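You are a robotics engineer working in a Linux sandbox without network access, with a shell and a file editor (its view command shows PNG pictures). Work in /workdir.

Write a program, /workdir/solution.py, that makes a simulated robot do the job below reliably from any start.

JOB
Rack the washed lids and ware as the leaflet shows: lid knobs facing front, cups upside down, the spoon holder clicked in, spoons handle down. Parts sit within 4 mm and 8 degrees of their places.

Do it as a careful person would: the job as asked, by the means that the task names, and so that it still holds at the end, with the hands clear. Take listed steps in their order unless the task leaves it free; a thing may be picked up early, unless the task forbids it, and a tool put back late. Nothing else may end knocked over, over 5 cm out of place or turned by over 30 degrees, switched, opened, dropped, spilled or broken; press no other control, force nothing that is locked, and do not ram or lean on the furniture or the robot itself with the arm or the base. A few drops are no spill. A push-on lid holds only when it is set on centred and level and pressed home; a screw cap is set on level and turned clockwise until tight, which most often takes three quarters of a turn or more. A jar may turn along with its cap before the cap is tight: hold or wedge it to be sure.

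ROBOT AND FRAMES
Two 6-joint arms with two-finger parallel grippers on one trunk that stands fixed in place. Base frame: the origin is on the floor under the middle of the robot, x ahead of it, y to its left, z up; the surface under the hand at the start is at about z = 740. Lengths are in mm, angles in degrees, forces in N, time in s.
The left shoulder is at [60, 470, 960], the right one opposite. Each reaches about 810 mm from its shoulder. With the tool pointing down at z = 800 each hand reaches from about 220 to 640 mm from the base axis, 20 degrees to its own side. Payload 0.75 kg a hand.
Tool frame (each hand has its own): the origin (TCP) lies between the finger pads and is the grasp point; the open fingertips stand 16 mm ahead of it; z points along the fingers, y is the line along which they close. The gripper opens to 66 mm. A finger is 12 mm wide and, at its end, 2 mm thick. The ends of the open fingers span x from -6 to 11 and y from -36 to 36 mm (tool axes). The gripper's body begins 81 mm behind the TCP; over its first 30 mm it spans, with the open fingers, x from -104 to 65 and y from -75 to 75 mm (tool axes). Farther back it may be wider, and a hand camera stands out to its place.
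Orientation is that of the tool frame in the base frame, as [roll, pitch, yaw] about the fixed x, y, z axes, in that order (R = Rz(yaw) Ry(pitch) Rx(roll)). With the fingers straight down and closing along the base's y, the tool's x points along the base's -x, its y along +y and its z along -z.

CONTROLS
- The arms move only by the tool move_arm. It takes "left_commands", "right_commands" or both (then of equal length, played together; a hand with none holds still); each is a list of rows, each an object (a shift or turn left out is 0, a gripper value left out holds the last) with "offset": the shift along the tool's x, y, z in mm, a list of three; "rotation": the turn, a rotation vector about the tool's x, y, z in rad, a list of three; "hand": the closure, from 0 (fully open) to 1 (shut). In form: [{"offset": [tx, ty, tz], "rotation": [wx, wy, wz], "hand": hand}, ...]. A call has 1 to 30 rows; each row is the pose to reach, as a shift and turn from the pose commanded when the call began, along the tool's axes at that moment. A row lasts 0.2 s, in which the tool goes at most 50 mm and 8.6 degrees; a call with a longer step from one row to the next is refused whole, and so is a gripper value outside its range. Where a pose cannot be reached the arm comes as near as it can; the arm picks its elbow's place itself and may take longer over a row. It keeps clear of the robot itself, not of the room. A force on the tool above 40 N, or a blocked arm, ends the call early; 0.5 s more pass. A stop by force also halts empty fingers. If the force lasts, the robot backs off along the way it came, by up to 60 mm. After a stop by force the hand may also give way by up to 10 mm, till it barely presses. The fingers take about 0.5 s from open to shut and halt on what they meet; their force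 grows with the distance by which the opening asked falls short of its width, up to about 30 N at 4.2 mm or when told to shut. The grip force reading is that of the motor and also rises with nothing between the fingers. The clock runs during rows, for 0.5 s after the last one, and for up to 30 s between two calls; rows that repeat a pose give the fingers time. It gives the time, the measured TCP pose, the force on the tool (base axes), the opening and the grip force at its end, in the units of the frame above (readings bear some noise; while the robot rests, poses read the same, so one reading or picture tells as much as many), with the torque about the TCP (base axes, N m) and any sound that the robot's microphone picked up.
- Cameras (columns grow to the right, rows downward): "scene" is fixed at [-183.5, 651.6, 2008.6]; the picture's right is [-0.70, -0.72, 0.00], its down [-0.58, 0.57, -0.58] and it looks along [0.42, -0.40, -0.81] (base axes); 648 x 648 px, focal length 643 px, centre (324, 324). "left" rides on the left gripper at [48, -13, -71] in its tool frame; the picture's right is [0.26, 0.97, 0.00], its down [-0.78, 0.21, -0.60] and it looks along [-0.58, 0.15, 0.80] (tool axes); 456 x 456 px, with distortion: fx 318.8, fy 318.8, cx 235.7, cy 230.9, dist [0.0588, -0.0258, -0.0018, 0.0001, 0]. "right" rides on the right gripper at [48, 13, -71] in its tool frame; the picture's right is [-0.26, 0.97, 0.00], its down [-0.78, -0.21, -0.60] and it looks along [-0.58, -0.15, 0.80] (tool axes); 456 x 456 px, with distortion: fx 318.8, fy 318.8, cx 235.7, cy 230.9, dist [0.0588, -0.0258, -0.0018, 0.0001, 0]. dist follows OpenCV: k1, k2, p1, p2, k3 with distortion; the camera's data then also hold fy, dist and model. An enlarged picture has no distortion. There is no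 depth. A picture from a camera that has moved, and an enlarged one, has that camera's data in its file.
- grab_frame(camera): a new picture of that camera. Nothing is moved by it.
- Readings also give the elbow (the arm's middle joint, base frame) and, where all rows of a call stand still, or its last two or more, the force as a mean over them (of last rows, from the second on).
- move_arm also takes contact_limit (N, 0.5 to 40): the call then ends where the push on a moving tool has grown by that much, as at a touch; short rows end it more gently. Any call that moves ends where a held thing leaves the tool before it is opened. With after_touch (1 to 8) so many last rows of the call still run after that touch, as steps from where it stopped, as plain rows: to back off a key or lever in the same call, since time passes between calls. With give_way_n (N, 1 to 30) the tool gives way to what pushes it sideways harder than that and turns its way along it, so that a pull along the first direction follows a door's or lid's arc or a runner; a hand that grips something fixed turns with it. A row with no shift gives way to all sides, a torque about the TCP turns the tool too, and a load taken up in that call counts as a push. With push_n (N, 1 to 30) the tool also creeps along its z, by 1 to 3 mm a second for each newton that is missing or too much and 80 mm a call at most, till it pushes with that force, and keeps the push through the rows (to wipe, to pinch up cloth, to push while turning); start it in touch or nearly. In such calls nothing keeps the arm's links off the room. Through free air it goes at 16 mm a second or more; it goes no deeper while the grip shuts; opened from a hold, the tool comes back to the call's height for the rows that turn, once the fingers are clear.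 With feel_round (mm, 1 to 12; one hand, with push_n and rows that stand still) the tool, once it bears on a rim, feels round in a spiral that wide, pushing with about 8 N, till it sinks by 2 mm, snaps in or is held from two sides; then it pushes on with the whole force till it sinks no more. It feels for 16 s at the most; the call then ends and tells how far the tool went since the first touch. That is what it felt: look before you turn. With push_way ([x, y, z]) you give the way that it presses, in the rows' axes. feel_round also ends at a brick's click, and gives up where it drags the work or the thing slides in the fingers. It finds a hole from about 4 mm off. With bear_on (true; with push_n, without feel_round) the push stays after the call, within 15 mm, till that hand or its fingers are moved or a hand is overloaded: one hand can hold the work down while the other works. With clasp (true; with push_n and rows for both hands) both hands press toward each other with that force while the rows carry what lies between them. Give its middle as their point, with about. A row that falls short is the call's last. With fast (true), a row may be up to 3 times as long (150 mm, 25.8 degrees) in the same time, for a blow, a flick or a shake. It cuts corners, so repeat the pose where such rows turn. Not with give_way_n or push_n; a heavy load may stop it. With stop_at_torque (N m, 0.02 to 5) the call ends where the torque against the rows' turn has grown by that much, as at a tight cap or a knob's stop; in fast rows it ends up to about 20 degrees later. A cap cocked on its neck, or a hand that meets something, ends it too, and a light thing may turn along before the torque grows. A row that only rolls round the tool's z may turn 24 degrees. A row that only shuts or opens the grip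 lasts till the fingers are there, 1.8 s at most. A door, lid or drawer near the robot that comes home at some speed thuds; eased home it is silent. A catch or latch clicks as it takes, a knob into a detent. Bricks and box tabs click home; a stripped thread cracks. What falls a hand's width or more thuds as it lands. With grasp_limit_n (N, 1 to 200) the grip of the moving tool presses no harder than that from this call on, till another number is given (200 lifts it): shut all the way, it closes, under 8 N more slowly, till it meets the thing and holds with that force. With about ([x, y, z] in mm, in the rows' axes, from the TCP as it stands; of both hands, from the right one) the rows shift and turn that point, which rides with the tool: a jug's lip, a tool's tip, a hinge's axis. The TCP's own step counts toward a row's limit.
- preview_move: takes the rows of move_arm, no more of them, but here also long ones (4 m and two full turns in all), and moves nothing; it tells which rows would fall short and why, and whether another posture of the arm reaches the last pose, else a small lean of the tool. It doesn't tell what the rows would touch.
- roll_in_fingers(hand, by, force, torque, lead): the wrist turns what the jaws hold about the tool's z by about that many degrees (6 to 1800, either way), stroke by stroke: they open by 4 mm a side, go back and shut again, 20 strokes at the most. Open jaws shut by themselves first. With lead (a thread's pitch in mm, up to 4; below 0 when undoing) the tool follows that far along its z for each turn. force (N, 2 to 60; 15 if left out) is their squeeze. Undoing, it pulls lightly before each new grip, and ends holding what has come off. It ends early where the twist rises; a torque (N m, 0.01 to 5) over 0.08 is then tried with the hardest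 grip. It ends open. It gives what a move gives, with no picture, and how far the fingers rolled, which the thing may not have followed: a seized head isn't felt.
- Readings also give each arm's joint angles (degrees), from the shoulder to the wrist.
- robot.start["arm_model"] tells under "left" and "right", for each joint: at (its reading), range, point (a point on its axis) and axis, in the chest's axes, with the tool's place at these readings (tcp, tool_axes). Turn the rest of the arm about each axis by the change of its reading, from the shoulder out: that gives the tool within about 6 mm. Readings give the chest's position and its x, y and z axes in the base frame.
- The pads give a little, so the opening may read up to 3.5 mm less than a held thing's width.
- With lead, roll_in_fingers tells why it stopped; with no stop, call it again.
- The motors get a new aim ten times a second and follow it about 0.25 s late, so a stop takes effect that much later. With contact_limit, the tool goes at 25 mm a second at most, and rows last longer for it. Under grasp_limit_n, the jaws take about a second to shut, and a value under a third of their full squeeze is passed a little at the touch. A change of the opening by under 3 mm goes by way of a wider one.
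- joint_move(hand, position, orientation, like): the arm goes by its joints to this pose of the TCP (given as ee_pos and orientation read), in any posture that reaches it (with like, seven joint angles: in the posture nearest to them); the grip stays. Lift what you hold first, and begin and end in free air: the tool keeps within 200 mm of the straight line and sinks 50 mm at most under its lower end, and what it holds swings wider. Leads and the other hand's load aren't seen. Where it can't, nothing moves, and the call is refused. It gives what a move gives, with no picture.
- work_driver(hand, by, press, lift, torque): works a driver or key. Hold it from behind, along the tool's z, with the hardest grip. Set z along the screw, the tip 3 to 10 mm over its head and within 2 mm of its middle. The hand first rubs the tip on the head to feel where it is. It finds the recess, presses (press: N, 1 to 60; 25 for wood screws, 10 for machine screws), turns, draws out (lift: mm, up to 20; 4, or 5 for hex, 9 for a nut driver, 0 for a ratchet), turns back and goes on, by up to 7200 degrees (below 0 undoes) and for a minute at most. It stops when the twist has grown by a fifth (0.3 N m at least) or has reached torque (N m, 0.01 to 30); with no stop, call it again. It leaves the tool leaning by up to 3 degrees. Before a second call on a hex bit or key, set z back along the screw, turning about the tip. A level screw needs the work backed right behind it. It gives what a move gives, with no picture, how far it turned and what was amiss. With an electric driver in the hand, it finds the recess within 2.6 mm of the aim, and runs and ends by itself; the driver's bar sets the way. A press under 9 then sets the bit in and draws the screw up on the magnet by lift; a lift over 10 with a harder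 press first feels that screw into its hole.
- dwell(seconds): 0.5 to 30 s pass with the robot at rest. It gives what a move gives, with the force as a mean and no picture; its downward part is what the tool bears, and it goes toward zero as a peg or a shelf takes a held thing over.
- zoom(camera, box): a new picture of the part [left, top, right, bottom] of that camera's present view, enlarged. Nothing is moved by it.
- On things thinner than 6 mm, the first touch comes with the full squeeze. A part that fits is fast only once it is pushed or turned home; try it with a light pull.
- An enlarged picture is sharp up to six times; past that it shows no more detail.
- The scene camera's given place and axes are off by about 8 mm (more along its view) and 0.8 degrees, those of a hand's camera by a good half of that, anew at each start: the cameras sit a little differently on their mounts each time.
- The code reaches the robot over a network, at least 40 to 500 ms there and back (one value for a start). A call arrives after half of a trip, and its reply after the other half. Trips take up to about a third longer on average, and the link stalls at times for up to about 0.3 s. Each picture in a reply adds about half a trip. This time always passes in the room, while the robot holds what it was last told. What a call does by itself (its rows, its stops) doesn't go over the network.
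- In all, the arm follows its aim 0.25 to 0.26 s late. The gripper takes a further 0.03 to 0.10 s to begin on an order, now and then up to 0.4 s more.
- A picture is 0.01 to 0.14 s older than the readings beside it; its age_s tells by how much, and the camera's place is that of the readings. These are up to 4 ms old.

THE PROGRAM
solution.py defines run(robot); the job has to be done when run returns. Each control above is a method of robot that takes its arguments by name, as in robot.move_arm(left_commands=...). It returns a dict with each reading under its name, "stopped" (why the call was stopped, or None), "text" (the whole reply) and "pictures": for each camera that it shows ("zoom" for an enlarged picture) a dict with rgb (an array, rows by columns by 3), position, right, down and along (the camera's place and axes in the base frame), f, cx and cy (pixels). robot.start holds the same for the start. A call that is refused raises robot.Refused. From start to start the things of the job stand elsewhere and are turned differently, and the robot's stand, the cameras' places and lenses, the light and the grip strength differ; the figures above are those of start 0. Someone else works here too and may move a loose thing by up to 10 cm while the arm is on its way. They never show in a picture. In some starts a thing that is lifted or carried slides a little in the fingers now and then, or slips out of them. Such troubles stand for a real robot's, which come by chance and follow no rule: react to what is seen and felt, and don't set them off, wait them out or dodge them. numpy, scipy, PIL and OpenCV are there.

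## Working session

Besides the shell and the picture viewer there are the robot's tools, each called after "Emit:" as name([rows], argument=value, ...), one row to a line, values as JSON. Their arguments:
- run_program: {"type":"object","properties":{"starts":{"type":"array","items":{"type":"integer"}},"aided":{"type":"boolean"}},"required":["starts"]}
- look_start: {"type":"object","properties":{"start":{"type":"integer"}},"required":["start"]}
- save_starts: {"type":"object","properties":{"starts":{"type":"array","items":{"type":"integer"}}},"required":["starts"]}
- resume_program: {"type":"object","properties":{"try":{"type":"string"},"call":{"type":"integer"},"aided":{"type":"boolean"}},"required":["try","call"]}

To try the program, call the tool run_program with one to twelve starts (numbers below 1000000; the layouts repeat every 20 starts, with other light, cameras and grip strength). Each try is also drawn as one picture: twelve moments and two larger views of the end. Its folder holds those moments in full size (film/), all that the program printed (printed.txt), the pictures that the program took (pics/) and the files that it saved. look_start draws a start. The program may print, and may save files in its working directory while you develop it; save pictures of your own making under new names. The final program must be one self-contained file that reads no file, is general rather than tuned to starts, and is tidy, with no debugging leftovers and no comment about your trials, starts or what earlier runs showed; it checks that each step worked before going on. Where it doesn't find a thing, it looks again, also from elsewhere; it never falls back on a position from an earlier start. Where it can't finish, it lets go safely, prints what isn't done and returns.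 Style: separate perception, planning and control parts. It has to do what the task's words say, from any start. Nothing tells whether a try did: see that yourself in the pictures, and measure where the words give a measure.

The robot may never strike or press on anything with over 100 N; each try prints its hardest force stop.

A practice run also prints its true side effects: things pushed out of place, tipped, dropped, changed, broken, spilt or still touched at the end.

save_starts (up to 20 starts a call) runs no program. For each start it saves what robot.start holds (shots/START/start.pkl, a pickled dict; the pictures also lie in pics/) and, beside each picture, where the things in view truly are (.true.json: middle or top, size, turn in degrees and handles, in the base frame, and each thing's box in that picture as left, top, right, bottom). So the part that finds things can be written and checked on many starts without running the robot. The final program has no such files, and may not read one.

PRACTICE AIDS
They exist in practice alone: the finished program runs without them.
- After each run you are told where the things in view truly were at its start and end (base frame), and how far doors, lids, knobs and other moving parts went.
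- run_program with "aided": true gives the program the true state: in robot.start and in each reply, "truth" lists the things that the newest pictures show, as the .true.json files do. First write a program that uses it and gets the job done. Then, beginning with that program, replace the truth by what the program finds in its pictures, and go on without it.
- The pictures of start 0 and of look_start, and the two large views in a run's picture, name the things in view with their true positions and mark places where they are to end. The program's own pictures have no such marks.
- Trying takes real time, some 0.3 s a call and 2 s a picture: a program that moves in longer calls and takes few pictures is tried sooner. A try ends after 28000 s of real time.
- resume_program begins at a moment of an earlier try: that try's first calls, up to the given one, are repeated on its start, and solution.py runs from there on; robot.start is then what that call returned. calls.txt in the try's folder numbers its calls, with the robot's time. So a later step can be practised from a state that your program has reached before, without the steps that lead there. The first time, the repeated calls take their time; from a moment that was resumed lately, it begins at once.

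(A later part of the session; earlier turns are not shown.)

```bash
cd /workdir/dev; cat src/70_job.py
```

```text
# ======================================================================================================================
# The job
# ======================================================================================================================

RACK_POINTS = grid([-110, 0, 125], [-150, -50, 50, 150], [35])
RACK_REGION = grid(range(300, 700, 60), range(-400, 300, 60), [30])  # where it may stand
SIDE_AREAS = {"left": (-230, 330, 180, 700), "right": (-290, 300, -720, -180)}  # x from, x to, y from, y to in the rack's frame
LIKELY_WARE = {"left": (*LID_SIZES, "tumbler"), "right": ("plate", "holder", "bowl", "spoon")}  # where to look first
SEARCH_STEPS = [(0, 0), (0, 0), (-0.8, 0), (0.8, 0), (0, 0.8), (0, -0.8), (-1.4, 0.8), (1.4, -0.8), (-1.4, -0.8), (1.4, 0.8)]
RACKED_MARGIN = -0.06  # amid the rack's wires fewer of a thing's edges show
FINGER_END = np.array([[PAD_MIDDLE, 0, FINGERTIP]])
TROUBLES = (Setback, ValueError, cv2.error)  # a step that did not work, or a picture or a posture that makes no sense


class Cell:
    """The robot in its room: moves that keep clear of things, and looks at them."""

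    def __init__(self, robot):
        self.calibration, self.room = Calibration(), Room()
        self.arms = {side: Arm(robot, side, self.calibration) for side in SIDES}
        self.cameras = Cameras(robot, self.calibration, self.arms)

    def obstacles(self, side):
        partner = self.arms[other(side)]
        return self.room.on_the_way() + partner.body.solids(partner.joints).grown(8)

    def go(self, side, joints, margin=28.0):
        """Takes an arm to a posture, with less of a margin only where there is no other way."""
        arm = self.arms[side]
        if np.isnan(joints).any():
            raise Setback(f"the {side} arm cannot reach that far")
        if travel_length(arm.joints, joints) > 10:
            paths = (plan_path(arm.body, arm.joints, joints, self.obstacles(side), share * margin) for share in (1.0, 0.6, 0.3))
            corners = next(filter(None, paths), None)
            if corners is None:
                raise Setback(f"the {side} arm finds no free way")
            arm.travel(corners)

    def rest(self, side, points):
        """Draws an arm back to where it hides least of some points from the scene camera."""
        arm, postures = self.arms[side], rest_postures(side)
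        hidden = [arm.body.solids(joints).grown(15).hide(self.cameras.scene_pose[:3, 3], points).mean() for joints in postures]
        self.go(side, postures[np.argmin(hidden + travel_length(arm.joints, postures) / 20000)])

    def work_area(self):
        """Points spread over the rack, or over where it may stand."""
        return RACK_REGION if self.room.rack is None else apply(self.room.rack, RACK_POINTS)

    def withdraw(self, side):
        """Takes a hand away from whatever it is near: a load goes straight up, empty fingers go back along themselves."""
        arm = self.arms[side]
        for _ in range(3):
            if arm.body.gap(arm.joints, self.obstacles(side)) < 12:
                arm.ease()
                line = arm.body.line(arm.tool, shift(z=28) @ arm.tool if arm.hold else arm.tool @ shift(z=-25))[1:]
                raised = arm.joints - np.outer([0.8, 1.6, 2.4], [0, 1, 0, 0, 0, 0])
                arm.follow(raised if np.isnan(line).any() else line)

    def recover(self, trouble):
        """After a step has gone wrong: finds out what the hands still hold, and gets them clear."""
        print(f"Trouble: {trouble}.")
        empty_first = sorted(SIDES, key=lambda side: bool(self.arms[side].hold))
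        for step, side in itertools.product((self.feel, self.withdraw, self.stand_by), empty_first):
            try:
                step(side)
            except TROUBLES as further:
                print(f"Trouble: {further}.")

    def feel(self, side):
        self.arms[side].pause()

    def stand_by(self, side):
        if not self.arms[side].hold:
            self.rest(side, self.work_area())

    def persist(self, step, *arguments):
        """Does a step, and tries again if it goes wrong."""
        for _ in range(2):
            try:
                return step(*arguments)
            except TROUBLES as trouble:
                self.recover(trouble)
        return step(*arguments)

    def find_rack(self):
        """Gives the rack a first rough place, from the scene camera or else from a hand."""
        for side in SIDES:
            self.rest(side, RACK_REGION)
        for name in ("scene",) + SIDES:
            if name != "scene":
                postures, _ = viewpoints(self.arms[name].body, RACK_REGION.mean(0), [480], [60, 75])
                self.go(name, postures[np.nanargmin(strain(postures))], 40.0)
            view = self.cameras.take(name, RACK_REGION if name == "scene" else None, 40)
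            guesses = [shift(x, y) for x, y in grid([430, 550], [-260, -130, 0, 130])]
            found = [align_rack(guess, view, 110 / norm(guess[:3, 3] - view.eye) / DEG, range(-9, 10, 3)) for guess in guesses]
            pose = max(found, key=lambda pair: pair[0])[1]
            way = pose[:3, 3] - view.eye
            pose = shift(*(view.eye - way * view.eye[2] / way[2])) @ rot_z(heading(pose))
            fit = sight_rack(pose, view, 1.5 if name == "scene" else 8.0)
            if fit.support > 0.55 and fit.seen > 0.3:
                self.calibration.first_rack = self.room.rack = pose
                return
            if name != "scene":
                self.rest(name, RACK_REGION)
        raise Setback("the rack was not found")

    def calibrate(self, side):
        """Looks at the rack from many sides till the arm's errors are known."""
        arm, calibration = self.arms[side], self.calibration
        postures, _ = viewpoints(arm.body, apply(self.room.rack, [10, 20, 30]), [290, 370], [32, 48, 64, 80], [-100, -50, 0, 50, 100])
        postures = postures[strain(postures) < 0.5]
        postures = postures[np.random.default_rng(0).permutation(len(postures))[:160]]
        sightings = 0
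        for _ in range(16):
            margin = 38.0 if sightings < 2 else 20.0
            obstacles = self.obstacles(side)
            for index in telling_postures(calibration, side, postures, arm.joints):
                camera = Camera(self.cameras.lenses[side], arm.body.tool(postures[index]) @ camera_mount(side),
                                ROBOT_TABLE + hand_solids(arm.width).moved(arm.body.tool(postures[index])))
                if camera.sees(self.work_area()).mean() > 0.65 and arm.body.gap(postures[index], obstacles) > margin:
                    break
            else:
                break
            self.go(side, postures[index], max(margin, 28.0))
            postures = np.delete(postures, index, 0)
            view = self.cameras.take(side)
            fit = sight_rack(self.room.rack, view, np.clip(2.5 * calibration.doubt(side, arm.readings), 1.0, 15.0))
            if fit.support > 0.58:
                calibration.add(side, arm.readings, inverse(fit.pose) @ view.pose, fit.covariance)
                self.room.rack = calibration.rack()
                sightings += 1
            if sightings >= 9:
                break
        self.stand_by(side)
        if sightings < 5:
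            raise Setback(f"the {side} hand does not see the rack well enough")

    def calibrate_scene_camera(self):
        view = self.cameras.take("scene", self.work_area(), 40)
        fit = sight_rack(self.room.rack, view, 3.0)
        self.cameras.scene_trusted = fit.support > 0.55 and fit.seen > 0.3
        if self.cameras.scene_trusted:
            self.cameras.scene_pose = self.room.rack @ inverse(fit.pose) @ view.pose

    def overlook(self, side, points, distances, count=1, earlier=(), subject=None, keep_out=Solids(), zoom=True):
        """Views of some points from an arm's camera, each as clear and from as new a direction as can be."""
        arm, partner, target, views = self.arms[side], self.arms[other(side)], points.mean(0), []
        obstacles = self.obstacles(side) + keep_out.grown(18)
        if not arm.hold and arm.body.holding(FULL_OPENING).gap(arm.joints, obstacles) > 4:
            arm.set_opening(FULL_OPENING)
        postures, eyes = viewpoints(arm.body, target, distances, [25, 40, 54, 66, 78] if subject else [42, 54, 66, 78], [-35, 0, 35])
        ways, earlier = unit(eyes - target), [unit(view.eye - target) for view in earlier]
        screens = self.room.near_work([subject]) + partner.body.solids(partner.joints, partner.thing is not subject)
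        for _ in range(count):
            likeness = np.max([abs(ways @ way) for way in earlier], 0) if earlier else 0.0
            costs = strain(postures) + travel_length(arm.joints, postures) / 4000 + norm(eyes - target, axis=1) / 800
            costs += 1.5 * likeness ** 3 + 2.0 * (likeness > 0.97) - (0.0 if subject else 0.8) * ways[:, 2]
            index = clearest_view(arm.body, self.cameras.lenses[side], postures, costs, points, screens, obstacles, 24.0)
            if index is None:
                break
            self.go(side, postures[index])
            views.append(self.cameras.take(side, points if zoom else None, 35, subject))
            earlier.append(ways[index])
        return views

    def scene_views(self, points, border, subject=None):
        """The scene camera's view of some points, if it can see them."""
        if self.cameras.scene_trusted and self.cameras.camera("scene", subject).sees(points).mean() > 0.2:
            return [self.cameras.take("scene", points, border, subject)]
        return []

    def survey(self, side, kinds):
        """Finds what is still missing of some kinds of ware, on one side of the rack."""
        x0, x1, y0, y1 = SIDE_AREAS[side]
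        points = apply(self.room.rack, grid(np.linspace(x0, x1, 5), np.linspace(y0, y1, 5), [30]))
        self.rest(side, points)
        views = self.scene_views(points, 10)
        for parts in ((points[:15], points[10:]), (points[0::5], points[4::5], points[20:]), (points[1::5], points[3::5])):
            for part in parts:
                views += self.overlook(side, part, [340, 400], 2 if len(part) > 5 else 1, zoom=False)
            chart = Chart(views, self.room.rack @ shift(x0 - 60, y0 - 40), (x1 - x0 + 100, y1 - y0 + 80))
            for kind in filter(self.room.missing, kinds):
                self.room.things += [Thing(kind, pose) for pose in find_things(kind, self.room.missing(kind), chart, self.room.near_work())]
            if not any(map(self.room.missing, kinds)):
                break
        self.stand_by(side)

    def prepare(self):
        """Finds the rack, the robot's own errors and the ware."""
        self.persist(self.find_rack)
        for side in SIDES:
            self.persist(self.calibrate, side)
        self.calibrate_scene_camera()
        for side in SIDES:
            self.persist(self.survey, side, LIKELY_WARE[side])
        for side in SIDES:
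            if any(map(self.room.missing, LIKELY_WARE[other(side)])):
                self.persist(self.survey, side, LIKELY_WARE[other(side)])
        self.room.surveyed = True

    def sight(self, thing, views):
        """Updates a resting thing's pose, and tells whether the views show it there or near by. The first view is the newest."""
        fit = fit_unmoved(thing.kind, thing.pose, views, self.room.near_work([thing]))
        margin = RACKED_MARGIN if self.room.in_rack(thing.pose[:3, 3]) else 0.06
        if convincing(thing.kind, fit, margin) and fit.supports.get(0, 1.0) > LEAST_SUPPORT.get(thing.kind, USUAL_SUPPORT) + margin - 0.16:
            thing.pose = fit.pose
            return True
        return False

    def track(self, thing, views):
        """Looks for a standing thing round its last place, and tells whether it was found."""
        corner = shift(thing.pose[0, 3] - 220, thing.pose[1, 3] - 220)
        poses = find_things(thing.kind, 1, Chart(views, corner, (440, 440)), self.room.near_work([thing]))
        thing.pose = poses[0] if poses else thing.pose
        return bool(poses)

    def look_over(self, side, thing):
        """Finds a resting thing anew, and its neighbours with it, since someone may have moved them."""
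        earlier = self.scene_views(thing.points(), 40)
        views = self.overlook(side, thing.points(), [240, 300], 1, subject=thing, zoom=False) + earlier
        moved = [t for t in self.room.loose_near(thing) if is_gone(t.kind, t.pose, views[:1], self.room.near_work([t]))]
        if moved or not self.sight(thing, views):
            views = self.overlook(side, thing.points(), [320, 380], 2, zoom=False) + self.scene_views(thing.points(), 150)
            thing.lost = not (self.sight(thing, views) or self.track(thing, views))
            for neighbour in moved:
                self.track(neighbour, views)
        if thing.lost:
            raise Setback(f"the {thing.kind} is not where it was")
        return views

    def seek(self, thing):
        """Looks for a thing that has been moved or has fallen, from ever more sides and ever farther off."""
        middle, views = thing.pose[:3, 3] * [1, 1, 0], []
        sides = sorted(SIDES, key=lambda side: norm(shoulder_pose(side)[:2, 3] - middle[:2]))
        for side, reach in zip(sides + sides[:1], (150, 150, 300)):
            points = middle + grid(*2 * [np.linspace(-0.7 * reach, 0.7 * reach, 4)], [25])
            for arm_side in SIDES:
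                self.rest(arm_side, points)
            views += self.scene_views(points, 60) + self.overlook(side, points, [150 + reach, 230 + reach], 3, views, zoom=False)
            pose = find_lost(thing.kind, thing.pose, views, reach, lambda spots: self.room.relief(spots, thing), self.room.near_work([thing]))
            if pose is not None:
                thing.pose, thing.lost = pose, False
                return True
        return False

    def check_grip(self, side, views, free=True):
        """Measures how a held thing sits in the fingers, and tells whether the views show it. It cannot swing unless it is free."""
        arm, hold = self.arms[side], self.arms[side].hold
        pose = find_held(hold.thing.kind, arm.tool @ hold.pose, arm.tool @ shift(PAD_MIDDLE, 0, 8), views, self.room.near_work(), free)
        if pose is not None:
            hold.pose, hold.thing.pose = inverse(arm.tool) @ pose, pose
        return pose is not None

    def glance(self, side, thing):
        """Views of a thing that is at one hand: from that hand and from the scene camera."""
        return [self.cameras.take(side, without=thing)] + self.scene_views(thing.points(), 25, thing)

    def watch(self, side, thing, tools=(), earlier=()):
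        """The same views, and one from the other hand, which goes to where it sees the thing and is clear of some tool poses."""
        arm, views = self.arms[side], self.glance(side, thing)
        postures = [arm.joints] + [arm.body.solve(tool, loosely=True) for tool in tools]
        keep_out = Solids.join(arm.body.solids(joints) for joints in postures if not np.isnan(joints).any())
< truncated lines 265-279 >
...D, views, others), key=lambda found: found.score)
        thing.lost = not (convincing(thing.kind, fit, RACKED_MARGIN) and fit.support > 0.6)
        thing.pose = thing.pose if thing.lost else fit.pose

    def review(self):
        """Looks the whole rack over, in case a later step has upset an earlier one."""
        for side in SIDES:
            self.stand_by(side)
        views = self.scene_views(self.work_area(), 90)
        for side in SIDES:
            views += self.overlook(side, self.work_area() + 30 * EZ, [300, 360], 2, views, zoom=False)
            self.stand_by(side)
        for thing in [thing for thing in self.room.things if thing.place and not thing.lost]:
            fit = Fit(thing.shape, thing.pose, LOOSE_SPREAD / 2, views, self.room.near_work([thing]))
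            if convincing(thing.kind, fit, RACKED_MARGIN, 1.0):
                thing.pose = fit.pose
            thing.lost = fit.seen > 1.0 and not convincing(thing.kind, fit, -0.15)


class Job(Cell):
    """Carries the things to their places."""

    def bodies(self):
        return {side: arm.body for side, arm in self.arms.items()}

    def carrier(self, thing):
        return next((side for side, arm in self.arms.items() if arm.thing is thing), None)

    def station(self, thing, place):
        return Station(self.room.rack @ place.aims, self.room.near_work([thing]), place.rise, place.costs, place)

    def seated(self, thing, neatly=False):
        return not (thing.held or thing.lost) and thing.place.holds(inverse(self.room.rack) @ thing.pose, neatly)

    def filled(self, place):
        thing = self.room.meant_for(place)
        return bool(thing) and self.seated(thing) and (thing.kind != "holder" or thing.snapped)

    def lift(self, thing):
        """How far a thing has to be raised: till it comes free, or only a little if it is seated."""
        if thing.held:
            return 0.0
        if self.seated(thing):
            return thing.place.entry
        near = norm(apply(inverse(self.room.rack), thing.pose[:3, 3]) - thing.place.pose[:3, 3]) < 30
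        return thing.place.rise if near else LIFT

    def approach(self, side, thing, end, start=None):
        """Brings an open hand in front of a thing, looks once more, and gives the grip to take."""
        arm, giver = self.arms[side], self.carrier(thing)
        views, doubted = [] if giver or self.seated(thing) else self.look_over(side, thing), None
        for _ in range(5):
            expected = thing.pose
            obstacles = start.obstacles if giver else self.room.near_work([thing])
            grip = plan_transfer(arm.body, GRIPS[thing.kind], [Station(expected, obstacles, self.lift(thing)), end])
            if grip.tools is None:
                raise Setback(f"the {side} hand finds no grip on the {thing.kind}")
            arm.set_opening(grip.opening)
            self.go(side, arm.body.solve(grip.tools[0] @ shift(z=-BACK_OFF)))
            if giver:
                if not self.check_grip(giver, self.glance(giver, thing) + [self.cameras.take(side, without=thing)]):
                    raise Setback(f"the {thing.kind} is not seen in the {giver} hand")
            elif not self.sight(thing, [self.cameras.take(side)] + views):
                if doubted is None or norm(doubted[:3, 3] - expected[:3, 3]) > 4:
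                    views, doubted = self.look_over(side, thing), expected
                    continue
            tool = thing.pose @ inverse(expected) @ grip.tools[0]
            if norm(tool[:3, 3] - grip.tools[0][:3, 3]) < 6:
                return (tool if giver else above(tool, self.room.ground(thing) - 0.5)), grip
        raise Setback(f"the {thing.kind} does not stay where it is")

    def reach(self, side, tool):
        """Brings the open fingers in along their own axis."""
        arm = self.arms[side]
        for back in (14.0, 5.0):
            arm.slide(tool @ shift(z=-back))
            arm.steer(tool @ shift(z=-back))
        if arm.settle(tool, 1.0, FINGER_END) > 3.5:
            raise Setback(f"the {side} hand does not get to its grip")

    def pick(self, side, thing, end, start=None):
        """Takes a thing up, or over from the other hand, in a grip that also serves at the station end."""
        arm, giver, lift = self.arms[side], self.carrier(thing), self.lift(thing)
        tool, grip = self.approach(side, thing, end, start)
        self.reach(side, tool)
        arm.set_opening(0.0)
        width = arm.width
        if not max(grip.width - 5.0, 1.2) < width < grip.width + 2.5:
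            arm.set_opening(grip.opening)
            raise Setback(f"the fingers closed to {width:.0f} mm, which is not the {thing.kind}")
        arm.hold, thing.held, thing.snapped = Hold(thing, inverse(tool) @ thing.pose, width, grip.opening), True, False
        if giver:
            self.let_go(giver)
        if lift:
            arm.slide(shift(z=lift) @ tool)
        self.check_grip(side, self.glance(side, thing), lift >= 20)

    def let_go(self, side):
        arm, hold = self.arms[side], self.arms[side].hold
        tool, arm.hold = arm.tool, None
        hold.thing.held = self.carrier(hold.thing) is not None
        arm.set_opening(hold.opening)
        arm.slide(tool @ shift(z=-BACK_OFF))

    def carry(self, side, station):
        """Takes a held thing to just over a station, and gives the pose that it is to have there."""
        arm = self.arms[side]
        transfer = plan_transfer(arm.body, arm.hold.grips(), [station])
        if transfer.tools is None:
            raise Setback(f"the {side} hand cannot put the {arm.thing.kind} down as it holds it")
        self.go(side, arm.body.solve(shift(z=station.rise) @ transfer.tools[0]))
        return transfer.tools[0] @ arm.hold.pose

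    def take_aim(self, side, goal, station, views):
        """Measures anew how a thing is held. That has to be known, and to leave the hand room at the thing's goal."""
        arm, hold = self.arms[side], self.arms[side].hold
        planned = goal @ inverse(hold.pose)
        if not self.check_grip(side, views):
            if not self.check_grip(side, self.watch(side, hold.thing, [planned, planned @ shift(z=-BACK_OFF)], views)):
                self.put_away(side)
                raise Setback(f"the {hold.thing.kind} was not seen in the {side} hand")
        tool = goal @ inverse(hold.pose)
        if abs(to_twist(inverse(planned) @ tool)).max() > 4 and station.crowding(arm.body, tool, hold.width, hold.opening) == np.inf:
            raise Setback(f"the {hold.thing.kind} has slid in the {side} hand")

    def set_down(self, side, goal, station):
        """Lets a held thing down to a pose. Where it catches on the way, it is raised, looked at and tried again."""
        arm, hold, place = self.arms[side], self.arms[side].hold, station.place
        entry, seated, press = (place.entry, place.seated, place.press) if place else (6.0, 5.0, 0.0)
        foot = apply(inverse(goal), lowest_points(apply(goal, hold.thing.shape.balls[:, :3])))

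        def aim(aside):
            return shift(*aside, 0) @ goal @ inverse(hold.pose), apply(hold.pose, foot)

        tool, height = aim((0, 0))[0], station.rise
        self.take_aim(side, goal, station, self.watch(side, hold.thing, [tool, tool @ shift(z=-BACK_OFF)]))
        for attempt, aside in enumerate(SEARCH_STEPS):
            tool, points = aim(aside)
            arm.settle(shift(z=height) @ tool, 0.8 if height <= entry + 4 else 1.2, points, (1, 1, 0.3))
            if height > entry + 4:
                height = arm.let_down(tool, steps_down(height, entry), points)
                if height < entry + HELD_UP:
                    self.check_grip(side, self.watch_again(side, hold.thing), free=False)
                    (tool, points), height = aim(aside), entry
                    arm.settle(shift(z=entry) @ tool, 0.8, points, (1, 1, 0.3))
            if height <= entry + 4:
                height = arm.let_down(tool, steps_down(height, max(seated - 4.5, 0.3)), points)
                if press and height < entry and not arm.snapped:
                    height = arm.bed(tool, (height if height > 1.5 else 0.0) - press, points)
            if height < seated:
                hold.thing.snapped = arm.snapped
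                return
            arm.ease()
            height = entry if height < entry + 2 else min(height + 10, station.rise)
            arm.slide(shift(z=height + 1) @ tool)
            if attempt % 2 == 0:
                self.take_aim(side, goal, station, self.watch_again(side, hold.thing))
        raise Setback(f"the {hold.thing.kind} does not go down into its place")

    def put_away(self, side):
        """Lets a held thing down by feel, on a free spot if the hand can get to one, and lets go of it."""
        arm, thing = self.arms[side], self.arms[side].thing
        self.withdraw(side)
        station = Station(self.room.free_spots(thing) + [thing.first_pose], self.room.near_work([thing]), 70.0)
        if plan_transfer(arm.body, arm.hold.grips(), [station]).tools is not None:
            self.carry(side, station)
        height = move_balls(arm.tool, arm.body.front)[:, 2].min()
        arm.let_down(shift(z=-height) @ arm.tool, steps_down(height, -4.0), FINGER_END)
        arm.ease()
        self.let_go(side)
        thing.lost = True

    def click_in(self, thing):
        """Presses on the holder's middle till it snaps into its seat."""
        station = Station(self.room.rack @ thing.place.pose, self.room.near_work([thing]), 20.0)
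        presses = {side: plan_transfer(body, HOLDER_PRESSES, [station]) for side, body in self.bodies().items()}
        side = min(SIDES, key=lambda name: presses[name].cost)
        if presses[side].tools is None:
            raise Setback("no hand reaches the holder's middle")
        arm, tool = self.arms[side], presses[side].tools[0]
        self.rest(other(side), thing.points())
        arm.set_opening(0.0)
        self.go(side, arm.body.solve(shift(z=35) @ tool))
        arm.settle(shift(z=14) @ tool, 1.2, FINGER_END)
        arm.let_down(tool, np.arange(8, -34, -4), FINGER_END, 45.0)
        thing.snapped = arm.snapped
        arm.ease()
        arm.slide(shift(z=40) @ tool)
        arm.set_opening(FULL_OPENING)
        self.inspect(side, thing)
        thing.snapped |= self.seated(thing) and thing.pose[2, 3] < RACK_FLOOR + 1.5

    def move_on(self, thing):
        """Takes a thing one leg on: to its place, or to where it can be taken anew."""
        target = self.station(thing, thing.place)
        side, end = plan_leg(self.bodies(), {name: arm.hold for name, arm in self.arms.items()}, self.room, thing, target)
        if side is None:
            if thing.held:
                self.put_away(self.carrier(thing))
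            thing.lost = True
            raise Setback(f"there is no way to bring the {thing.kind} to its place")
        self.rest(other(side), thing.points())
        if not thing.held:
            self.pick(side, thing, end)
        goal = self.carry(side, end)
        if end.taker:
            self.pick(other(side), thing, target, end.taker)
            self.rest(side, thing.points())
            side, end = other(side), target
            goal = self.carry(side, end)
        self.set_down(side, goal, end)
        self.let_go(side)
        self.inspect(side, thing)

    def touch_up(self, thing):
        """Raises a thing that is seated but askew by a little, and sets it down anew."""
        place, obstacles = thing.place, self.room.near_work([thing])
        goals = self.room.rack @ place.aims[0] @ GRIPS[thing.kind].spins
        goal = goals[norm(to_twist(inverse(thing.pose) @ goals), axis=1).argmin()]
        start, end = Station(thing.pose, obstacles, place.entry), Station(goal, obstacles, place.entry, place=place)
        costs = {side: plan_transfer(body, GRIPS[thing.kind], [start, end]).cost for side, body in self.bodies().items()}
        side = min(SIDES, key=costs.get)
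        if costs[side] < np.inf:
            self.rest(other(side), thing.points())
            self.pick(side, thing, end)
            self.set_down(side, goal, end)
            self.let_go(side)
            self.inspect(side, thing)

    def choose(self, place):
        """The thing for a place: of those that are left, the nearest. One that was not found before is looked for again."""
        for side in SIDES:
            if not (self.room.meant_for(place) or self.room.unassigned(place.kind)):
                self.persist(self.survey, side, [place.kind])
        if not self.room.meant_for(place) and self.room.unassigned(place.kind):
            self.room.assign(min(self.room.unassigned(place.kind), key=lambda thing: thing.pose[0, 3]), place)
        return self.room.meant_for(place)

    def fill(self, place):
        """Brings a thing to a place, leg by leg. After a setback it goes on from where the thing then is."""
        thing, setbacks, touch_ups = self.choose(place), 0, 0
        for _ in range(14 if thing else 0):
            try:
                if thing.lost and not self.seek(thing):
                    return
                if not self.seated(thing):
                    self.move_on(thing)
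                elif thing.kind == "holder" and not thing.snapped:
                    self.click_in(thing)
                elif touch_ups < 4 and not self.seated(thing, neatly=True):
                    touch_ups += 1
                    self.touch_up(thing)
                else:
                    return
            except TROUBLES as trouble:
                self.recover(trouble)
                setbacks += 1
                if setbacks == 6:
                    break
        self.free_hands()

    def free_hands(self):
        for side in SIDES:
            if self.arms[side].hold:
                self.persist(self.put_away, side)

    def work_through(self, places):
        """Fills the places that are still empty, in their order. Spoons need their holder."""
        for place in places:
            blocked = place.kind == "spoon" and not all(self.filled(seat) for seat in places if seat.kind == "holder")
            if not (self.filled(place) or blocked):
                self.fill(place)

    def finish(self):
        """Lets go of whatever is held and takes the hands clear."""
        self.free_hands()
        for side in SIDES:
            self.persist(self.stand_by, side)


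def run(robot):
    job, places = Job(robot), leaflet_places()
    try:
        try:
            job.prepare()
            job.work_through(places)
            job.persist(job.review)
            job.work_through(places)
        finally:
            job.finish()
    except TROUBLES as trouble:
        print(f"Given up: {trouble}.")
    undone = [f"{place.kind} in {place.name}" for place in places if not job.filled(place)]
    print("Not done: " + ", ".join(undone) + "." if undone else "All the ware is in the rack.")
```

```bash
cd /workdir/dev; sed -n 258,285p src/70_job.py; cat src/45_finding.py
```

```text
        return [self.cameras.take(side, without=thing)] + self.scene_views(thing.points(), 25, thing)

    def watch(self, side, thing, tools=(), earlier=()):
        """The same views, and one from the other hand, which goes to where it sees the thing and is clear of some tool poses."""
        arm, views = self.arms[side], self.glance(side, thing)
        postures = [arm.joints] + [arm.body.solve(tool, loosely=True) for tool in tools]
        keep_out = Solids.join(arm.body.solids(joints) for joints in postures if not np.isnan(joints).any())
        return views + self.overlook(other(side), thing.points(), [230, 320, 420], 1, [views[0], *earlier], thing, keep_out)

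    def watch_again(self, side, thing):
        """Views from both hands as they stand; the scene camera stands in if the other hand does not see the thing."""
        points = thing.points()
        if self.cameras.camera(other(side), thing).sees(points, self.room.near_work([thing])).mean() < 0.2:
            return self.glance(side, thing)
        return [self.cameras.take(side, without=thing), self.cameras.take(other(side), points, 25, thing)]

    def inspect(self, side, thing):
        """Measures how a thing has come to rest."""
        views, others = self.watch(side, thing), self.room.near_work([thing])
        fit = Fit(thing.shape, thing.pose, LOOSE_SPREAD, views, others)
        if not convincing(thing.kind, fit, 0.06):
            fit = max(fit, Fit(thing.shape, thing.pose, 2.5 * LOOSE_SPREAD, views, others), key=lambda found: found.score)
        thing.lost = not (convincing(thing.kind, fit, RACKED_MARGIN) and fit.support > 0.6)
        thing.pose = thing.pose if thing.lost else fit.pose

    def review(self):
        """Looks the whole rack over, in case a later step has upset an earlier one."""
        for side in SIDES:


GRIP_SPREAD = np.array([2.5, 0.8, 2.5, 3.0, 7.0, 3.0])  # how a thing may have shifted and turned in the fingers
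LOOSE_SPREAD = np.array([3.0, 3.0, 3.0, 5.0, 5.0, 5.0])  # and how when it is let go


class Chart:
    """The edges that some views show on level planes over an area, given by its corner's pose and its size."""

    PITCH = 1.25

    def __init__(self, views, corner, size):
        self.views, self.corner = views, corner
        self.spots = np.stack(np.meshgrid(*(np.arange(0, length, self.PITCH) for length in size)), -1)

    def layer(self, height):
        """The mean edge field on one plane. Edges at that height fall on each other; the rest are smeared."""
        points = apply(self.corner, np.dstack([self.spots, np.full(self.spots.shape[:2], height)]))
        coarse, total, count = points[::5, ::5], 0.0, 0.6
        for view in self.views:
            seen = view.sees(coarse.reshape(-1, 3)).reshape(coarse.shape[:2]).astype(np.float32)
            seen = cv2.erode(cv2.resize(seen, points.shape[1::-1]), np.ones((5, 5)))[..., None]
            scale = self.PITCH * view.focal / norm(points.mean((0, 1)) - view.eye)
            total = total + seen * edge_field(*gradients(sample(view.rgb, view.project(points)), 0.8), view.faint * scale)
            count = count + seen
        return cv2.GaussianBlur(np.float32(total / count), (0, 0), 1.0)

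    def candidates(self, kind):
        """Poses at which a thing of this kind may stand, the likeliest first."""
        foot = REST_HEIGHTS.get(kind, TRAY)
        points, tangents, *_ = SHAPES[kind].edges(1e4 * EZ + 1)
        layers = [(self.layer(foot + level), abs(points[:, 2] - level) < 4) for level in MARK_LEVELS[kind]]
        half = int(norm(points[:, :2], axis=1).max() / self.PITCH) + 2
        best, headings = np.zeros((2,) + self.spots.shape[:2], np.float32)
        for angle in HEADINGS.get(kind, [0]):
            scores = 0
            for field, chosen in layers:
                columns, rows = np.round(apply(rot_z(angle), points[chosen])[:, :2] / self.PITCH).astype(int).T + half
                kernel = np.zeros((2 * half + 1, 2 * half + 1, 2), np.float32)
                np.add.at(kernel, (rows, columns), -doubled(apply(rot_z(angle), tangents[chosen])) / chosen.sum())
                scores += sum(cv2.filter2D(field[..., k], -1, kernel[..., k], borderType=cv2.BORDER_CONSTANT) for k in (0, 1))
            headings[scores > best] = angle
            best = np.maximum(best, scores)
        peaks = np.argwhere((best == ndimage.maximum_filter(best, 17)) & (best > 0))
        return [self.corner @ shift(*self.spots[row, column], foot) @ rot_z(headings[row, column])
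                for row, column in peaks[np.argsort(-best[tuple(peaks.T)])]]


def fit_resting(kind, guess, views, others, search=True):
    """The pose of a thing that stands level near a guess."""
    return Fit(SHAPES[kind], guess, [3, 3, 2, 0.3, 0.3, 2.5 if kind in HEADINGS else 0], views, others, search=search)


def is_level(pose):
    return bool(pose[2, 2] > math.cos(2.5 * DEG))


def fit_unmoved(kind, guess, views, others):
    """The pose of a thing that rests about as it did."""
    return fit_resting(kind, guess, views, others) if is_level(guess) else Fit(SHAPES[kind], guess, LOOSE_SPREAD, views, others)


def convincing(kind, fit, margin=0.0, least_seen=0.45):
    return bool(fit.seen > least_seen and fit.support > LEAST_SUPPORT.get(kind, USUAL_SUPPORT) + margin)


def is_gone(kind, pose, views, others):
    """Whether some views ought to show a standing thing at a pose, and do not."""
    fit = fit_resting(kind, pose, views, others, search=False)
    return fit.seen > 0.6 and not convincing(kind, fit, -0.1)


def find_things(kind, count, chart, others):
    """Up to so many poses at which things of a kind are seen to stand, clear of other things and of each other."""
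    def clear(pose):
        return others.gap(move_balls(pose, SHAPES[kind].balls)) > -3

    guesses = itertools.islice(filter(clear, chart.candidates(kind)), 5 * count + 3)
    fits = [fit_resting(kind, guess, chart.views, others, search=False) for guess in guesses]
    poses = []
    for fit in sorted(fits, key=lambda f: -f.support * min(f.seen, 1.5) ** 0.3):
        if len(poses) < count and fit.support > 0.5 and clear(fit.pose):
            fit = fit_resting(kind, fit.pose, chart.views, others)
            if convincing(kind, fit):
                poses.append(fit.pose)
                others = others + SHAPES[kind].solids.moved(fit.pose)
    return poses


def find_held(kind, guess, pads, views, others, free):
    """The pose of a thing that may have slid between the pads or, if it hangs free, swung about their y; None if it is not seen."""
    def fit(scale, swing):
        return Fit(SHAPES[kind], pads @ rot_y(swing) @ inverse(pads) @ guess, scale * GRIP_SPREAD, views, others, pads)

    trials = [(fit(1.0, 0), -0.08)]
    if not convincing(kind, trials[0][0], 0.08, 0.2):
        trials.append((fit(2.5, 0), 0.0))
    if free and not any(convincing(kind, found, 0.03, 0.2) for found, _ in trials):
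        trials += [(fit(2.5, swing), 0.1) for swing in (-30, 30, -60, 60, -90, 90)]
    fits = [found for found, margin in trials if convincing(kind, found, margin, 0.2)]
    return max(fits, key=lambda found: found.score * found.seen ** 0.3).pose if fits else None


def attitudes(kind):
    """Turns that cover the ways in which a fallen thing may lie."""
    if kind == "spoon":
        yaw, pitch = grid(range(0, 360, 9), [-18, 0, 18]).T
        return rot_z(yaw) @ rot_y(pitch)
    if kind == "holder":
        yaw, roll = grid(range(0, 360, 10), [0, 30, 60, 90, 180]).T
        return rot_z(yaw) @ rot_x(roll)
    tilts = (0, 11, 23, 36, 50, 65, 80, 96, 115, 135, 153, 167, 180)
    return np.vstack([rot_z(np.linspace(0, 360, 1 + int(26 * math.sin(tilt * DEG)), endpoint=False)) @ rot_y(tilt) for tilt in tilts])


def fallen_guesses(kind, views, middle, reach, relief):
    """Poses in any attitude, at rest on a relief, at which the views show something like a thing; the likeliest first."""
    shape, pitch, tile, rim = SHAPES[kind], 4.0, 25, 26
    count = tile * math.ceil(2 * reach / pitch / tile)
    steps = (np.arange(-rim, count + rim) - count / 2) * pitch
    spots = np.stack(np.meshgrid(middle[0] + steps, middle[1] + steps, indexing="ij"), -1)
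    tops = relief(spots.reshape(-1, 2)).reshape(spots.shape[:2])
    floors, inner = np.stack([tops, ndimage.minimum_filter(tops, 4)]), spots[rim:-rim, rim:-rim]
    found = []
    for attitude in attitudes(kind):
        heights = np.full((2, count, count), -np.inf)
        for x, y, z, radius in move_balls(attitude, shape.balls[::2]):
            i, j = rim + round(x / pitch), rim + round(y / pitch)
            heights = np.maximum(heights, floors[:, i:i + count, j:j + count] + radius - z)
        origins = np.concatenate([np.broadcast_to(inner, (2,) + inner.shape), heights[..., None]], -1)
        for i, j in itertools.product(range(0, count, tile), repeat=2):
            part = origins[:, i:i + tile, j:j + tile].reshape(-1, 3)
            centre, scores = np.median(part, 0), np.zeros(len(part))
            for view in views:
                points, tangents, *_ = shape.edges(apply(inverse(shift(*centre) @ attitude), view.eye))
                points, tangents = (apply(attitude, v[::1 + len(v) // 70]) for v in (points, tangents))
                pixels = view.project(centre + points)
                normals = unit((view.project(centre + points + 0.1 * tangents) - pixels)[:, ::-1] * [1, -1])
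                nearness = (norm(centre - view.eye) / norm(part - view.eye, axis=1))[:, None, None]
                pixels = view.project(part)[:, None] + nearness * (pixels - view.project(centre))
                scores += (sample(view.field(2.6 * view.focal / norm(centre - view.eye)), pixels) * doubled(normals)).sum(-1).mean(-1)
            found.append((scores.max(), shift(*part[scores.argmax()]) @ attitude))
    return [pose for _, pose in sorted(found, key=lambda pair: -pair[0])]


def find_lost(kind, last, views, reach, relief, others):
    """The pose of a thing that lies anyhow within reach of its last pose, clear of other things; None if it is not seen."""
    shape, spread = SHAPES[kind], [5, 5, 6, 8, 8, 8]

    def plausible(fit):
        balls = move_balls(fit.pose, shape.balls)
        gaps = others.distances(balls[:, :3]).min(0) - balls[:, 3]
        return fit.seen > 0.8 and norm(fit.twist[3:]) < 22 and gaps.min() > -5 and np.mean(gaps < 0) < 0.35

    def ranked(fits):
        return sorted(filter(plausible, fits), key=lambda fit: -fit.score)

    near = Fit(shape, last, spread, views, others)
    if convincing(kind, near, -0.06) and near.support > 0.62 and norm(near.twist) < 12:
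        return near.pose
    chart = Chart(views, shift(*last[:2, 3] - reach - 90), (2 * reach + 180,) * 2)
    fits = ranked([near] + [fit_resting(kind, pose, views, others) for pose in find_things(kind, 1, chart, others)])
    if not (fits and convincing(kind, fits[0], 0.1) and fits[0].support > 0.78):
        guesses = fallen_guesses(kind, views, last[:2, 3], reach, relief)[:40]
        guesses = ranked(Fit(shape, guess, spread, views, others, search=False) for guess in guesses)[:5]
        fits = ranked(fits + [Fit(shape, guess.pose, spread, views, others) for guess in guesses])
    return next((fit.pose for fit in fits[:2] if convincing(kind, fit) and fit.support > 0.64), None)
```

```bash
cd /workdir/dev; cat src/40_perception.py
```

```text
# ======================================================================================================================
# Perception
# ======================================================================================================================

def camera_pose(picture):
    left, _, right = np.linalg.svd(np.c_[picture["right"], picture["down"], picture["along"]])
    pose = shift(*picture["position"])
    pose[:3, :3] = left @ right
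    return pose


def sample(image, pixels):
    """The image's values at pixels of any array shape; zero outside it."""
    flat = np.reshape(pixels, (-1, 2)).astype(np.float32)
    padded = np.pad(flat, ((0, -len(flat) % 1024), (0, 0))).reshape(-1, 1024, 2)
    values = cv2.remap(image, padded, None, cv2.INTER_LINEAR)
    return values.reshape(-1, *image.shape[2:])[:len(flat)].reshape(pixels.shape[:-1] + image.shape[2:])


def gradients(image, smoothing):
    smooth = cv2.GaussianBlur(image, (0, 0), smoothing)
    return cv2.Sobel(smooth, cv2.CV_32F, 1, 0, scale=1 / 8), cv2.Sobel(smooth, cv2.CV_32F, 0, 1, scale=1 / 8)


def edge_field(gx, gy, faint):
    """Each pixel's edge as a vector at twice its angle, whose length tends to 1 for edges stronger than faint."""
    field = np.dstack([(gx * gx - gy * gy).sum(2), 2 * (gx * gy).sum(2)])
    return field / ((gx * gx + gy * gy).sum(2, keepdims=True) + np.float32(faint ** 2))


def doubled(normals):
    return np.stack([normals[..., 0] ** 2 - normals[..., 1] ** 2, 2 * normals[..., 0] * normals[..., 1]], -1)


class Camera:
    """The lens that took a picture, a true pose for it, and the parts of the robot that stand in its way."""

    def __init__(self, picture, pose, blockers=Solids()):
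        self.pose, self.eye, self.blockers = pose, pose[:3, 3], blockers
        self.focal, self.centre = picture["f"], np.array([picture["cx"], picture["cy"]]) - 0.5
        self.lens, self.size = picture.get("dist"), np.array(np.shape(picture["rgb"])[1::-1])

    def project(self, points):
        local = (points - self.eye) @ self.pose[:3, :3]
        flat = local[..., :2] / np.maximum(local[..., 2:], 1.0)
        if self.lens is not None:
            k1, k2, p1, p2, _ = self.lens
            x, y = flat[..., 0], flat[..., 1]
            square = np.minimum(x * x + y * y, 1.6)
            gain = 1 + k1 * square + k2 * square ** 2
            flat = np.stack([x * gain + 2 * p1 * x * y + p2 * (square + 2 * x * x),
                             y * gain + 2 * p2 * x * y + p1 * (square + 2 * y * y)], -1)
        return flat * self.focal + self.centre

    def sees(self, points, others=Solids()):
        pixels = self.project(points)
        seen = ((pixels > 3) & (pixels < self.size - 4)).all(1)
        seen &= (points - self.eye) @ self.pose[:3, 2] > 20
        near = points[seen] + 1.5 * unit(self.eye - points[seen])
        seen[seen] = ~(self.blockers + others).hide(self.eye, near)
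        return seen


class View(Camera):
    """A picture with its camera."""

    def __init__(self, picture, pose, blockers):
        super().__init__(picture, pose, blockers)
        self.rgb = np.asarray(picture["rgb"], np.float32)[..., :3]
        self.gx, self.gy = gradients(self.rgb, 0.8)
        self.faint = 1.0 + 2.5 * np.percentile(norm(np.dstack([self.gx, self.gy])[::3, ::3], axis=2), 30)
        self.fields = {}

    def field(self, blur):
        """The edge field, blurred by so many pixels but kept at its height."""
        blur = 2 ** (round(2 * math.log2(max(blur, 0.7))) / 2)
        if blur not in self.fields:
            self.fields[blur] = cv2.GaussianBlur(edge_field(self.gx, self.gy, 1.5 * self.faint), (0, 0), blur) * math.hypot(1, blur / 1.5)
        return self.fields[blur]


class Outline:
    """The edges of a shape that one view should show when the shape is near a pose."""

    def __init__(self, shape, pose, view, others):
        self.view = view
        points, tangents, outward, shades, outmost = shape.edges(apply(inverse(pose), view.eye))
        seen = view.sees(apply(pose, points), others)
        self.share = seen.sum() / max(len(seen), 1)
        self.points, self.tangents = points[seen], tangents[seen]
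        pixels, normals = self.trace(pose)
        signs = np.sign(((view.project(apply(pose, self.points + 0.1 * outward[seen])) - pixels) * normals).sum(1))
        self.shades, self.outs = shades[seen] * signs, outmost[seen] * (shades[seen] == 0) * signs
        self.distance = np.median(norm(apply(pose, self.points) - view.eye, axis=1)) if seen.any() else 1000.0
        self.scale = view.focal / self.distance

    def __len__(self):
        return len(self.points)

    def trace(self, poses, every=1):
        points, tangents = self.points[::every], self.tangents[::every]
        pixels = self.view.project(apply(poses, points))
        along = self.view.project(apply(poses, points + 0.1 * tangents)) - pixels
        return pixels, unit(along[..., ::-1] * [1, -1])

    def scores(self, poses, blur):
        """How well the picture's edges agree with the shape at each pose, with a leeway of blur millimetres.

        An edge just outside the outline counts against a pose: the outline then lies on something that the steel mirrors.
        """
        every = 1 + len(self) // 160
        pixels, normals = self.trace(poses, every)
        field, ways = self.view.field(blur * self.scale), doubled(normals)
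        outside = pixels + normals * self.outs[::every, None] * max((1.6 + 1.6 * blur) * self.scale, 3.0)
        beyond = np.maximum((sample(field, outside) * ways).sum(-1), 0) * abs(self.outs[::every])
        return ((sample(field, pixels) * ways).sum(-1) - 0.6 * beyond).mean(-1)

    def match(self, pose, reach):
        """The picture's edge beside each point: where it is, its normal, how far off it is, and whether there is one."""
        pixels, normals = self.trace(pose)
        steps = np.arange(-reach - 0.5, reach + 0.6, 0.5)
        spots = pixels[:, None] + steps[:, None] * normals[:, None]
        gx, gy = sample(self.view.gx, spots), sample(self.view.gy, spots)
        nx, ny = normals[:, 0, None, None], normals[:, 1, None, None]
        across = gx * nx + gy * ny
        strength = norm(across, axis=2)
        middle = strength[:, 1:-1]
        peaks = (middle >= strength[:, :-2]) & (middle > strength[:, 2:]) & (middle > self.view.faint)
        peaks &= ((strength > 1.7 * norm(gx * ny - gy * nx, axis=2)) & (across.sum(2) * self.shades[:, None] <= 0))[:, 1:-1]
        merit = peaks * np.sqrt(middle) * np.exp(-(steps[1:-1] / reach) ** 2)
        rows, best = np.arange(len(self)), merit.argmax(1) + 1
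        before, at, after = (strength[rows, best + k] for k in (-1, 0, 1))
        offsets = steps[best] + 0.25 * (before - after) / np.minimum(before - 2 * at + after, -1e-6)
        found = merit.max(1) > 0
        offsets = np.where(found, offsets, 0)
        return pixels + offsets[:, None] * normals, normals, offsets, found


class Fit:
    """The pose near a guess at which a shape's edges lie best on those in some views.

    The guess may be off by spread (three shifts, three turns) in the frame pivot, and each camera a little off its place.
    support is the share of the edges in view that were found (supports: for each view), seen how much of the shape was in
    view, summed over the views, and covariance is in the pivot's axes.
    """

    def __init__(self, shape, guess, spread, views, others=Solids(), pivot=None, search=True, leeway=1.0):
        self.shape, self.guess, self.views, self.others, self.leeway = shape, guess, views, others, leeway
        self.spread = np.maximum(np.array(spread, float), 1e-3)
        self.pivot = guess if pivot is None else pivot
        reaches = (2.5, 2.0, 1.2, 0.9) if search else (5.0, 4.0, 3.0, 2.0, 1.5, 1.0)
        results = [self.refine(start, reaches) for start in (self.search() if search else [np.zeros(6)])]
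        self.score, self.twist, self.covariance, self.supports, shares = max(results, key=lambda result: result[0])
        self.pose, self.seen = self.pose_at(self.twist), float(np.sum(shares))
        self.support = float(np.dot(list(self.supports.values()), shares)) / max(self.seen, 1e-6)

    def pose_at(self, twists):
        return self.pivot @ from_twist(twists) @ inverse(self.pivot) @ self.guess

    def outlines(self, twist):
        outlines = {k: Outline(self.shape, self.pose_at(twist), view, self.others) for k, view in enumerate(self.views)}
        return {k: outline for k, outline in outlines.items() if len(outline) >= 12}

    def unlikelihood(self, twists):
        return 0.012 * np.log1p((twists / self.spread) ** 2).sum(-1)

    def search(self):
        """Tries many poses, keeps the best and scatters new ones ever closer round them. Gives a few that differ."""
        random = np.random.default_rng(0)
        twists = random.normal(size=(1500, 6)) * self.spread * random.choice([0.3, 0.6, 1.0, 1.6], (1500, 1))
        best, levers = np.zeros((1, 6)), np.array([1, 1, 1, 0.8, 0.8, 0.8])
        for blur, scatter in ((2.4, 0.35), (1.4, 0.25), (0.9, 0.15), (0.7, 0.0)):
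            poses, outlines = self.pose_at(twists), self.outlines(best[0]).values()
            scores = sum(o.scores(poses, blur) * o.share for o in outlines) / max(sum(o.share for o in outlines), 1e-6)
            ranked, best = twists[np.argsort(self.unlikelihood(twists) - scores)], []
            while len(ranked) and len(best) < 20:
                best.append(ranked[0])
                ranked = ranked[norm((ranked - ranked[0]) * levers, axis=1) > (1.0 if scatter else 2.0)]
            steps = random.normal(size=(35 * len(best), 6)) * np.minimum(self.spread, 8) * scatter
            twists = np.vstack([best, np.repeat(best, 35, 0) + steps * random.choice([0.4, 1.0], (len(steps), 1))])
        return best[:4]

    def refine(self, twist, reaches):
        """Matches edges and solves for the pose and the cameras' shifts, within ever fewer millimetres."""
        values = np.r_[twist, np.zeros(3 * len(self.views))]
        distances = np.array([norm(view.eye - self.guess[:3, 3]) for view in self.views])
        spreads = np.r_[self.spread, np.outer(0.003 * np.minimum(distances, 400) * self.leeway + 1e-3, [1, 1, 3]).ravel()]

        def seen_from(k, values):
            moved = np.zeros(values.shape[:-1] + (6,))
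            moved[..., :3] = values[..., 6 + 3 * k:9 + 3 * k] @ self.views[k].pose[:3, :3].T
            return from_twist(moved) @ self.pose_at(values[..., :6])

        for step, reach in enumerate(reaches):
            outlines = self.outlines(values[:6]) if step % 2 == 0 else outlines
            pixels = {k: reach * max(1.5, 0.8 * o.scale) for k, o in outlines.items()}
            matches = {k: o.match(seen_from(k, values), pixels[k]) for k, o in outlines.items()}
            for _ in range(2):
                information, pull = np.diag(spreads ** -2), values / spreads ** 2
                for k, (targets, normals, _, found) in matches.items():
                    outline, varied = outlines[k], np.r_[:6, 6 + 3 * k:9 + 3 * k]
                    poses = seen_from(k, values + np.vstack([np.zeros(len(values)), 0.01 * np.eye(len(values))[varied]]))
                    errors = ((outline.view.project(apply(poses, outline.points)) - targets) * normals).sum(2)[:, found]
                    slopes = (errors[1:] - errors[0]) / 0.01
                    weights = 1 / (1 + (errors[0] / (0.35 * pixels[k])) ** 2) / max(1.2, 0.8 * outline.scale) ** 2
                    information[np.ix_(varied, varied)] += (slopes * weights) @ slopes.T
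                    pull[varied] += (slopes * weights) @ errors[0]
                covariance = np.linalg.inv(information)
                values = values - covariance @ pull
        shares = [outline.share for outline in outlines.values()]
        score = sum(o.scores(seen_from(k, values), 0.5) * o.share for k, o in outlines.items()) / max(sum(shares), 1e-6)
        score -= self.unlikelihood(values[:6]) + 0.004 * ((values[6:] / spreads[6:]) ** 2).sum()
        return score, values[:6], covariance[:6, :6], {k: match[3].mean() for k, match in matches.items()}, shares


def align_rack(guess, view, window, rolls, depths=(0,)):
    """Swings a guess about the camera, by up to window degrees, till the rack's white wires lie on those in the picture."""
    outline = Outline(RACK, guess, view, Solids())
    margin, size = int(view.focal * math.tan(window * DEG)), view.rgb.shape[:2]
    best = (0.0, guess)
    if len(outline) < 100:
        return best
    light = np.log(view.rgb.mean(2) + 20)
    slopes = [np.pad(g, margin) for g in gradients(light, max(1.0, 1.2 * outline.scale))]
    for roll, depth in itertools.product(rolls, depths):
        moved = shift(z=depth) @ rot_z(roll)
        pixels, normals = outline.trace(view.pose @ moved @ inverse(view.pose) @ guess)
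        columns, rows = np.clip(np.round(pixels).astype(int), 0, np.array(size[::-1]) - 1).T
        scores = 0
        for k in (0, 1):
            template = np.zeros(size, np.float32)
            np.add.at(template, (rows, columns), -normals[:, k] * outline.shades)
            scores = scores + cv2.matchTemplate(slopes[k], template, cv2.TM_CCORR)
        row, column = np.unravel_index(scores.argmax(), scores.shape)
        if scores[row, column] > best[0]:
            middle = np.r_[(pixels.mean(0) - view.centre) / view.focal, 1]
            swing = np.cross(unit(middle), unit(middle + np.array([column - margin, row - margin, 0]) / view.focal))
            best = (scores[row, column], view.pose @ from_twist(np.r_[0, 0, 0, swing / DEG]) @ moved @ inverse(view.pose) @ guess)
    return best


def sight_rack(guess, view, window, others=Solids()):
    """The rack's pose as one view shows it, from a guess that may be off by window degrees as seen from the camera."""
    if window > 0.4:
        rolls = np.arange(-int(0.4 * window), int(0.4 * window) + 1) * 2.0
        guess = align_rack(guess, view, window, rolls, (-14, 0, 14) if window > 5 else (0,))[1]
    return Fit(RACK, guess, [15, 15, 15, 3, 3, 3], [view], others, pivot=view.pose, search=False, leeway=0.0)


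class Calibration:
    """Where the arms, their cameras and the rack truly are, worked out from how the hand cameras see the rack.

    The world frame is the base frame, set level and with z = 0 on the counter. The unknowns are the rack's place, the
    trunk's height and lean, and for each arm the seat of its shoulder, the offsets of its joints and the seat of its camera.
    """

    ARM_SPREADS = [1.2, 1.2, 1.2, 0.12, 0.12, 0.01] + [1.5, 1.5, 2.0, 3.5, 3.5, 3.5] + [4.0, 4.0, 4.0, 0.5, 0.5, 0.5]
    SPREADS = np.array([25.0, 25.0, 4.0] + [3.0, 0.3, 0.3] + 2 * ARM_SPREADS)

    def __init__(self):
        self.values, self.covariance = np.zeros(len(self.SPREADS)), np.diag(self.SPREADS ** 2)
        self.first_rack, self.sightings = np.eye(4), []

    def _arm(self, side, values):
        values = self.values if values is None else values
        return values[..., 6 + 18 * SIDES.index(side):][..., :18], values

    def trunk(self, values=None):
        values = self.values if values is None else values
        return shift(z=960 - COUNTER) @ from_twist(values[..., [3, 3, 3, 4, 5, 5]] * [0, 0, 1, 1, 1, 0]) @ shift(z=-960)

    def rack(self, values=None):
        values = self.values if values is None else values
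        return self.first_rack @ from_twist(values[..., [0, 1, 1, 2, 2, 2]] * [1, 1, 0, 0, 0, 1])

    def shoulder(self, side, values=None):
        arm, values = self._arm(side, values)
        return self.trunk(values) @ shoulder_pose(side) @ from_twist(arm[..., :6])

    def offsets(self, side, values=None):
        return self._arm(side, values)[0][..., 6:12]

    def mount(self, side, values=None):
        return from_twist(self._arm(side, values)[0][..., 12:]) @ camera_mount(side)

    def camera(self, side, readings, values=None):
        return self.shoulder(side, values) @ tool_pose(readings + self.offsets(side, values)) @ self.mount(side, values)

    def _varied(self):
        return self.values + np.vstack([np.zeros(len(self.values)), np.diag(self.SPREADS) * 1e-3])

    def slopes(self, side, readings):
        """How the camera's pose against the rack changes with each unknown, in the camera's axes."""
        values = self._varied()
        poses = inverse(self.rack(values)) @ self.camera(side, readings, values)
        return to_twist(inverse(poses[0]) @ poses[1:]).T / (self.SPREADS * 1e-3)

    def doubt(self, side, readings):
        """By how many degrees the rack may lie off its expected place in the picture."""
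        slopes = self.slopes(side, readings)
        spreads = np.sqrt(np.diag(slopes @ self.covariance @ slopes.T))
        return norm(spreads[:2]) / 330 / DEG + spreads[3:].max()

    def add(self, side, readings, camera_in_rack, covariance):
        self.sightings.append((side, readings, camera_in_rack, covariance + np.diag([0.3] * 3 + [0.05] * 3) ** 2))
        for step in range(5):
            information, pull = np.diag(self.SPREADS ** -2), self.values / self.SPREADS ** 2
            self.misfits = []
            for side, readings, seen, noise in self.sightings:
                error = to_twist(inverse(seen) @ inverse(self.rack()) @ self.camera(side, readings))
                weight = np.linalg.inv(noise)
                self.misfits.append(math.sqrt(error @ weight @ error))
                weight = weight / (1 + (self.misfits[-1] / 5) ** 2 if step > 1 else 1)
                slopes = self.slopes(side, readings)
                information, pull = information + slopes.T @ weight @ slopes, pull + slopes.T @ weight @ error
            self.covariance = np.linalg.inv(information)
            self.values = self.values - self.covariance @ pull
```

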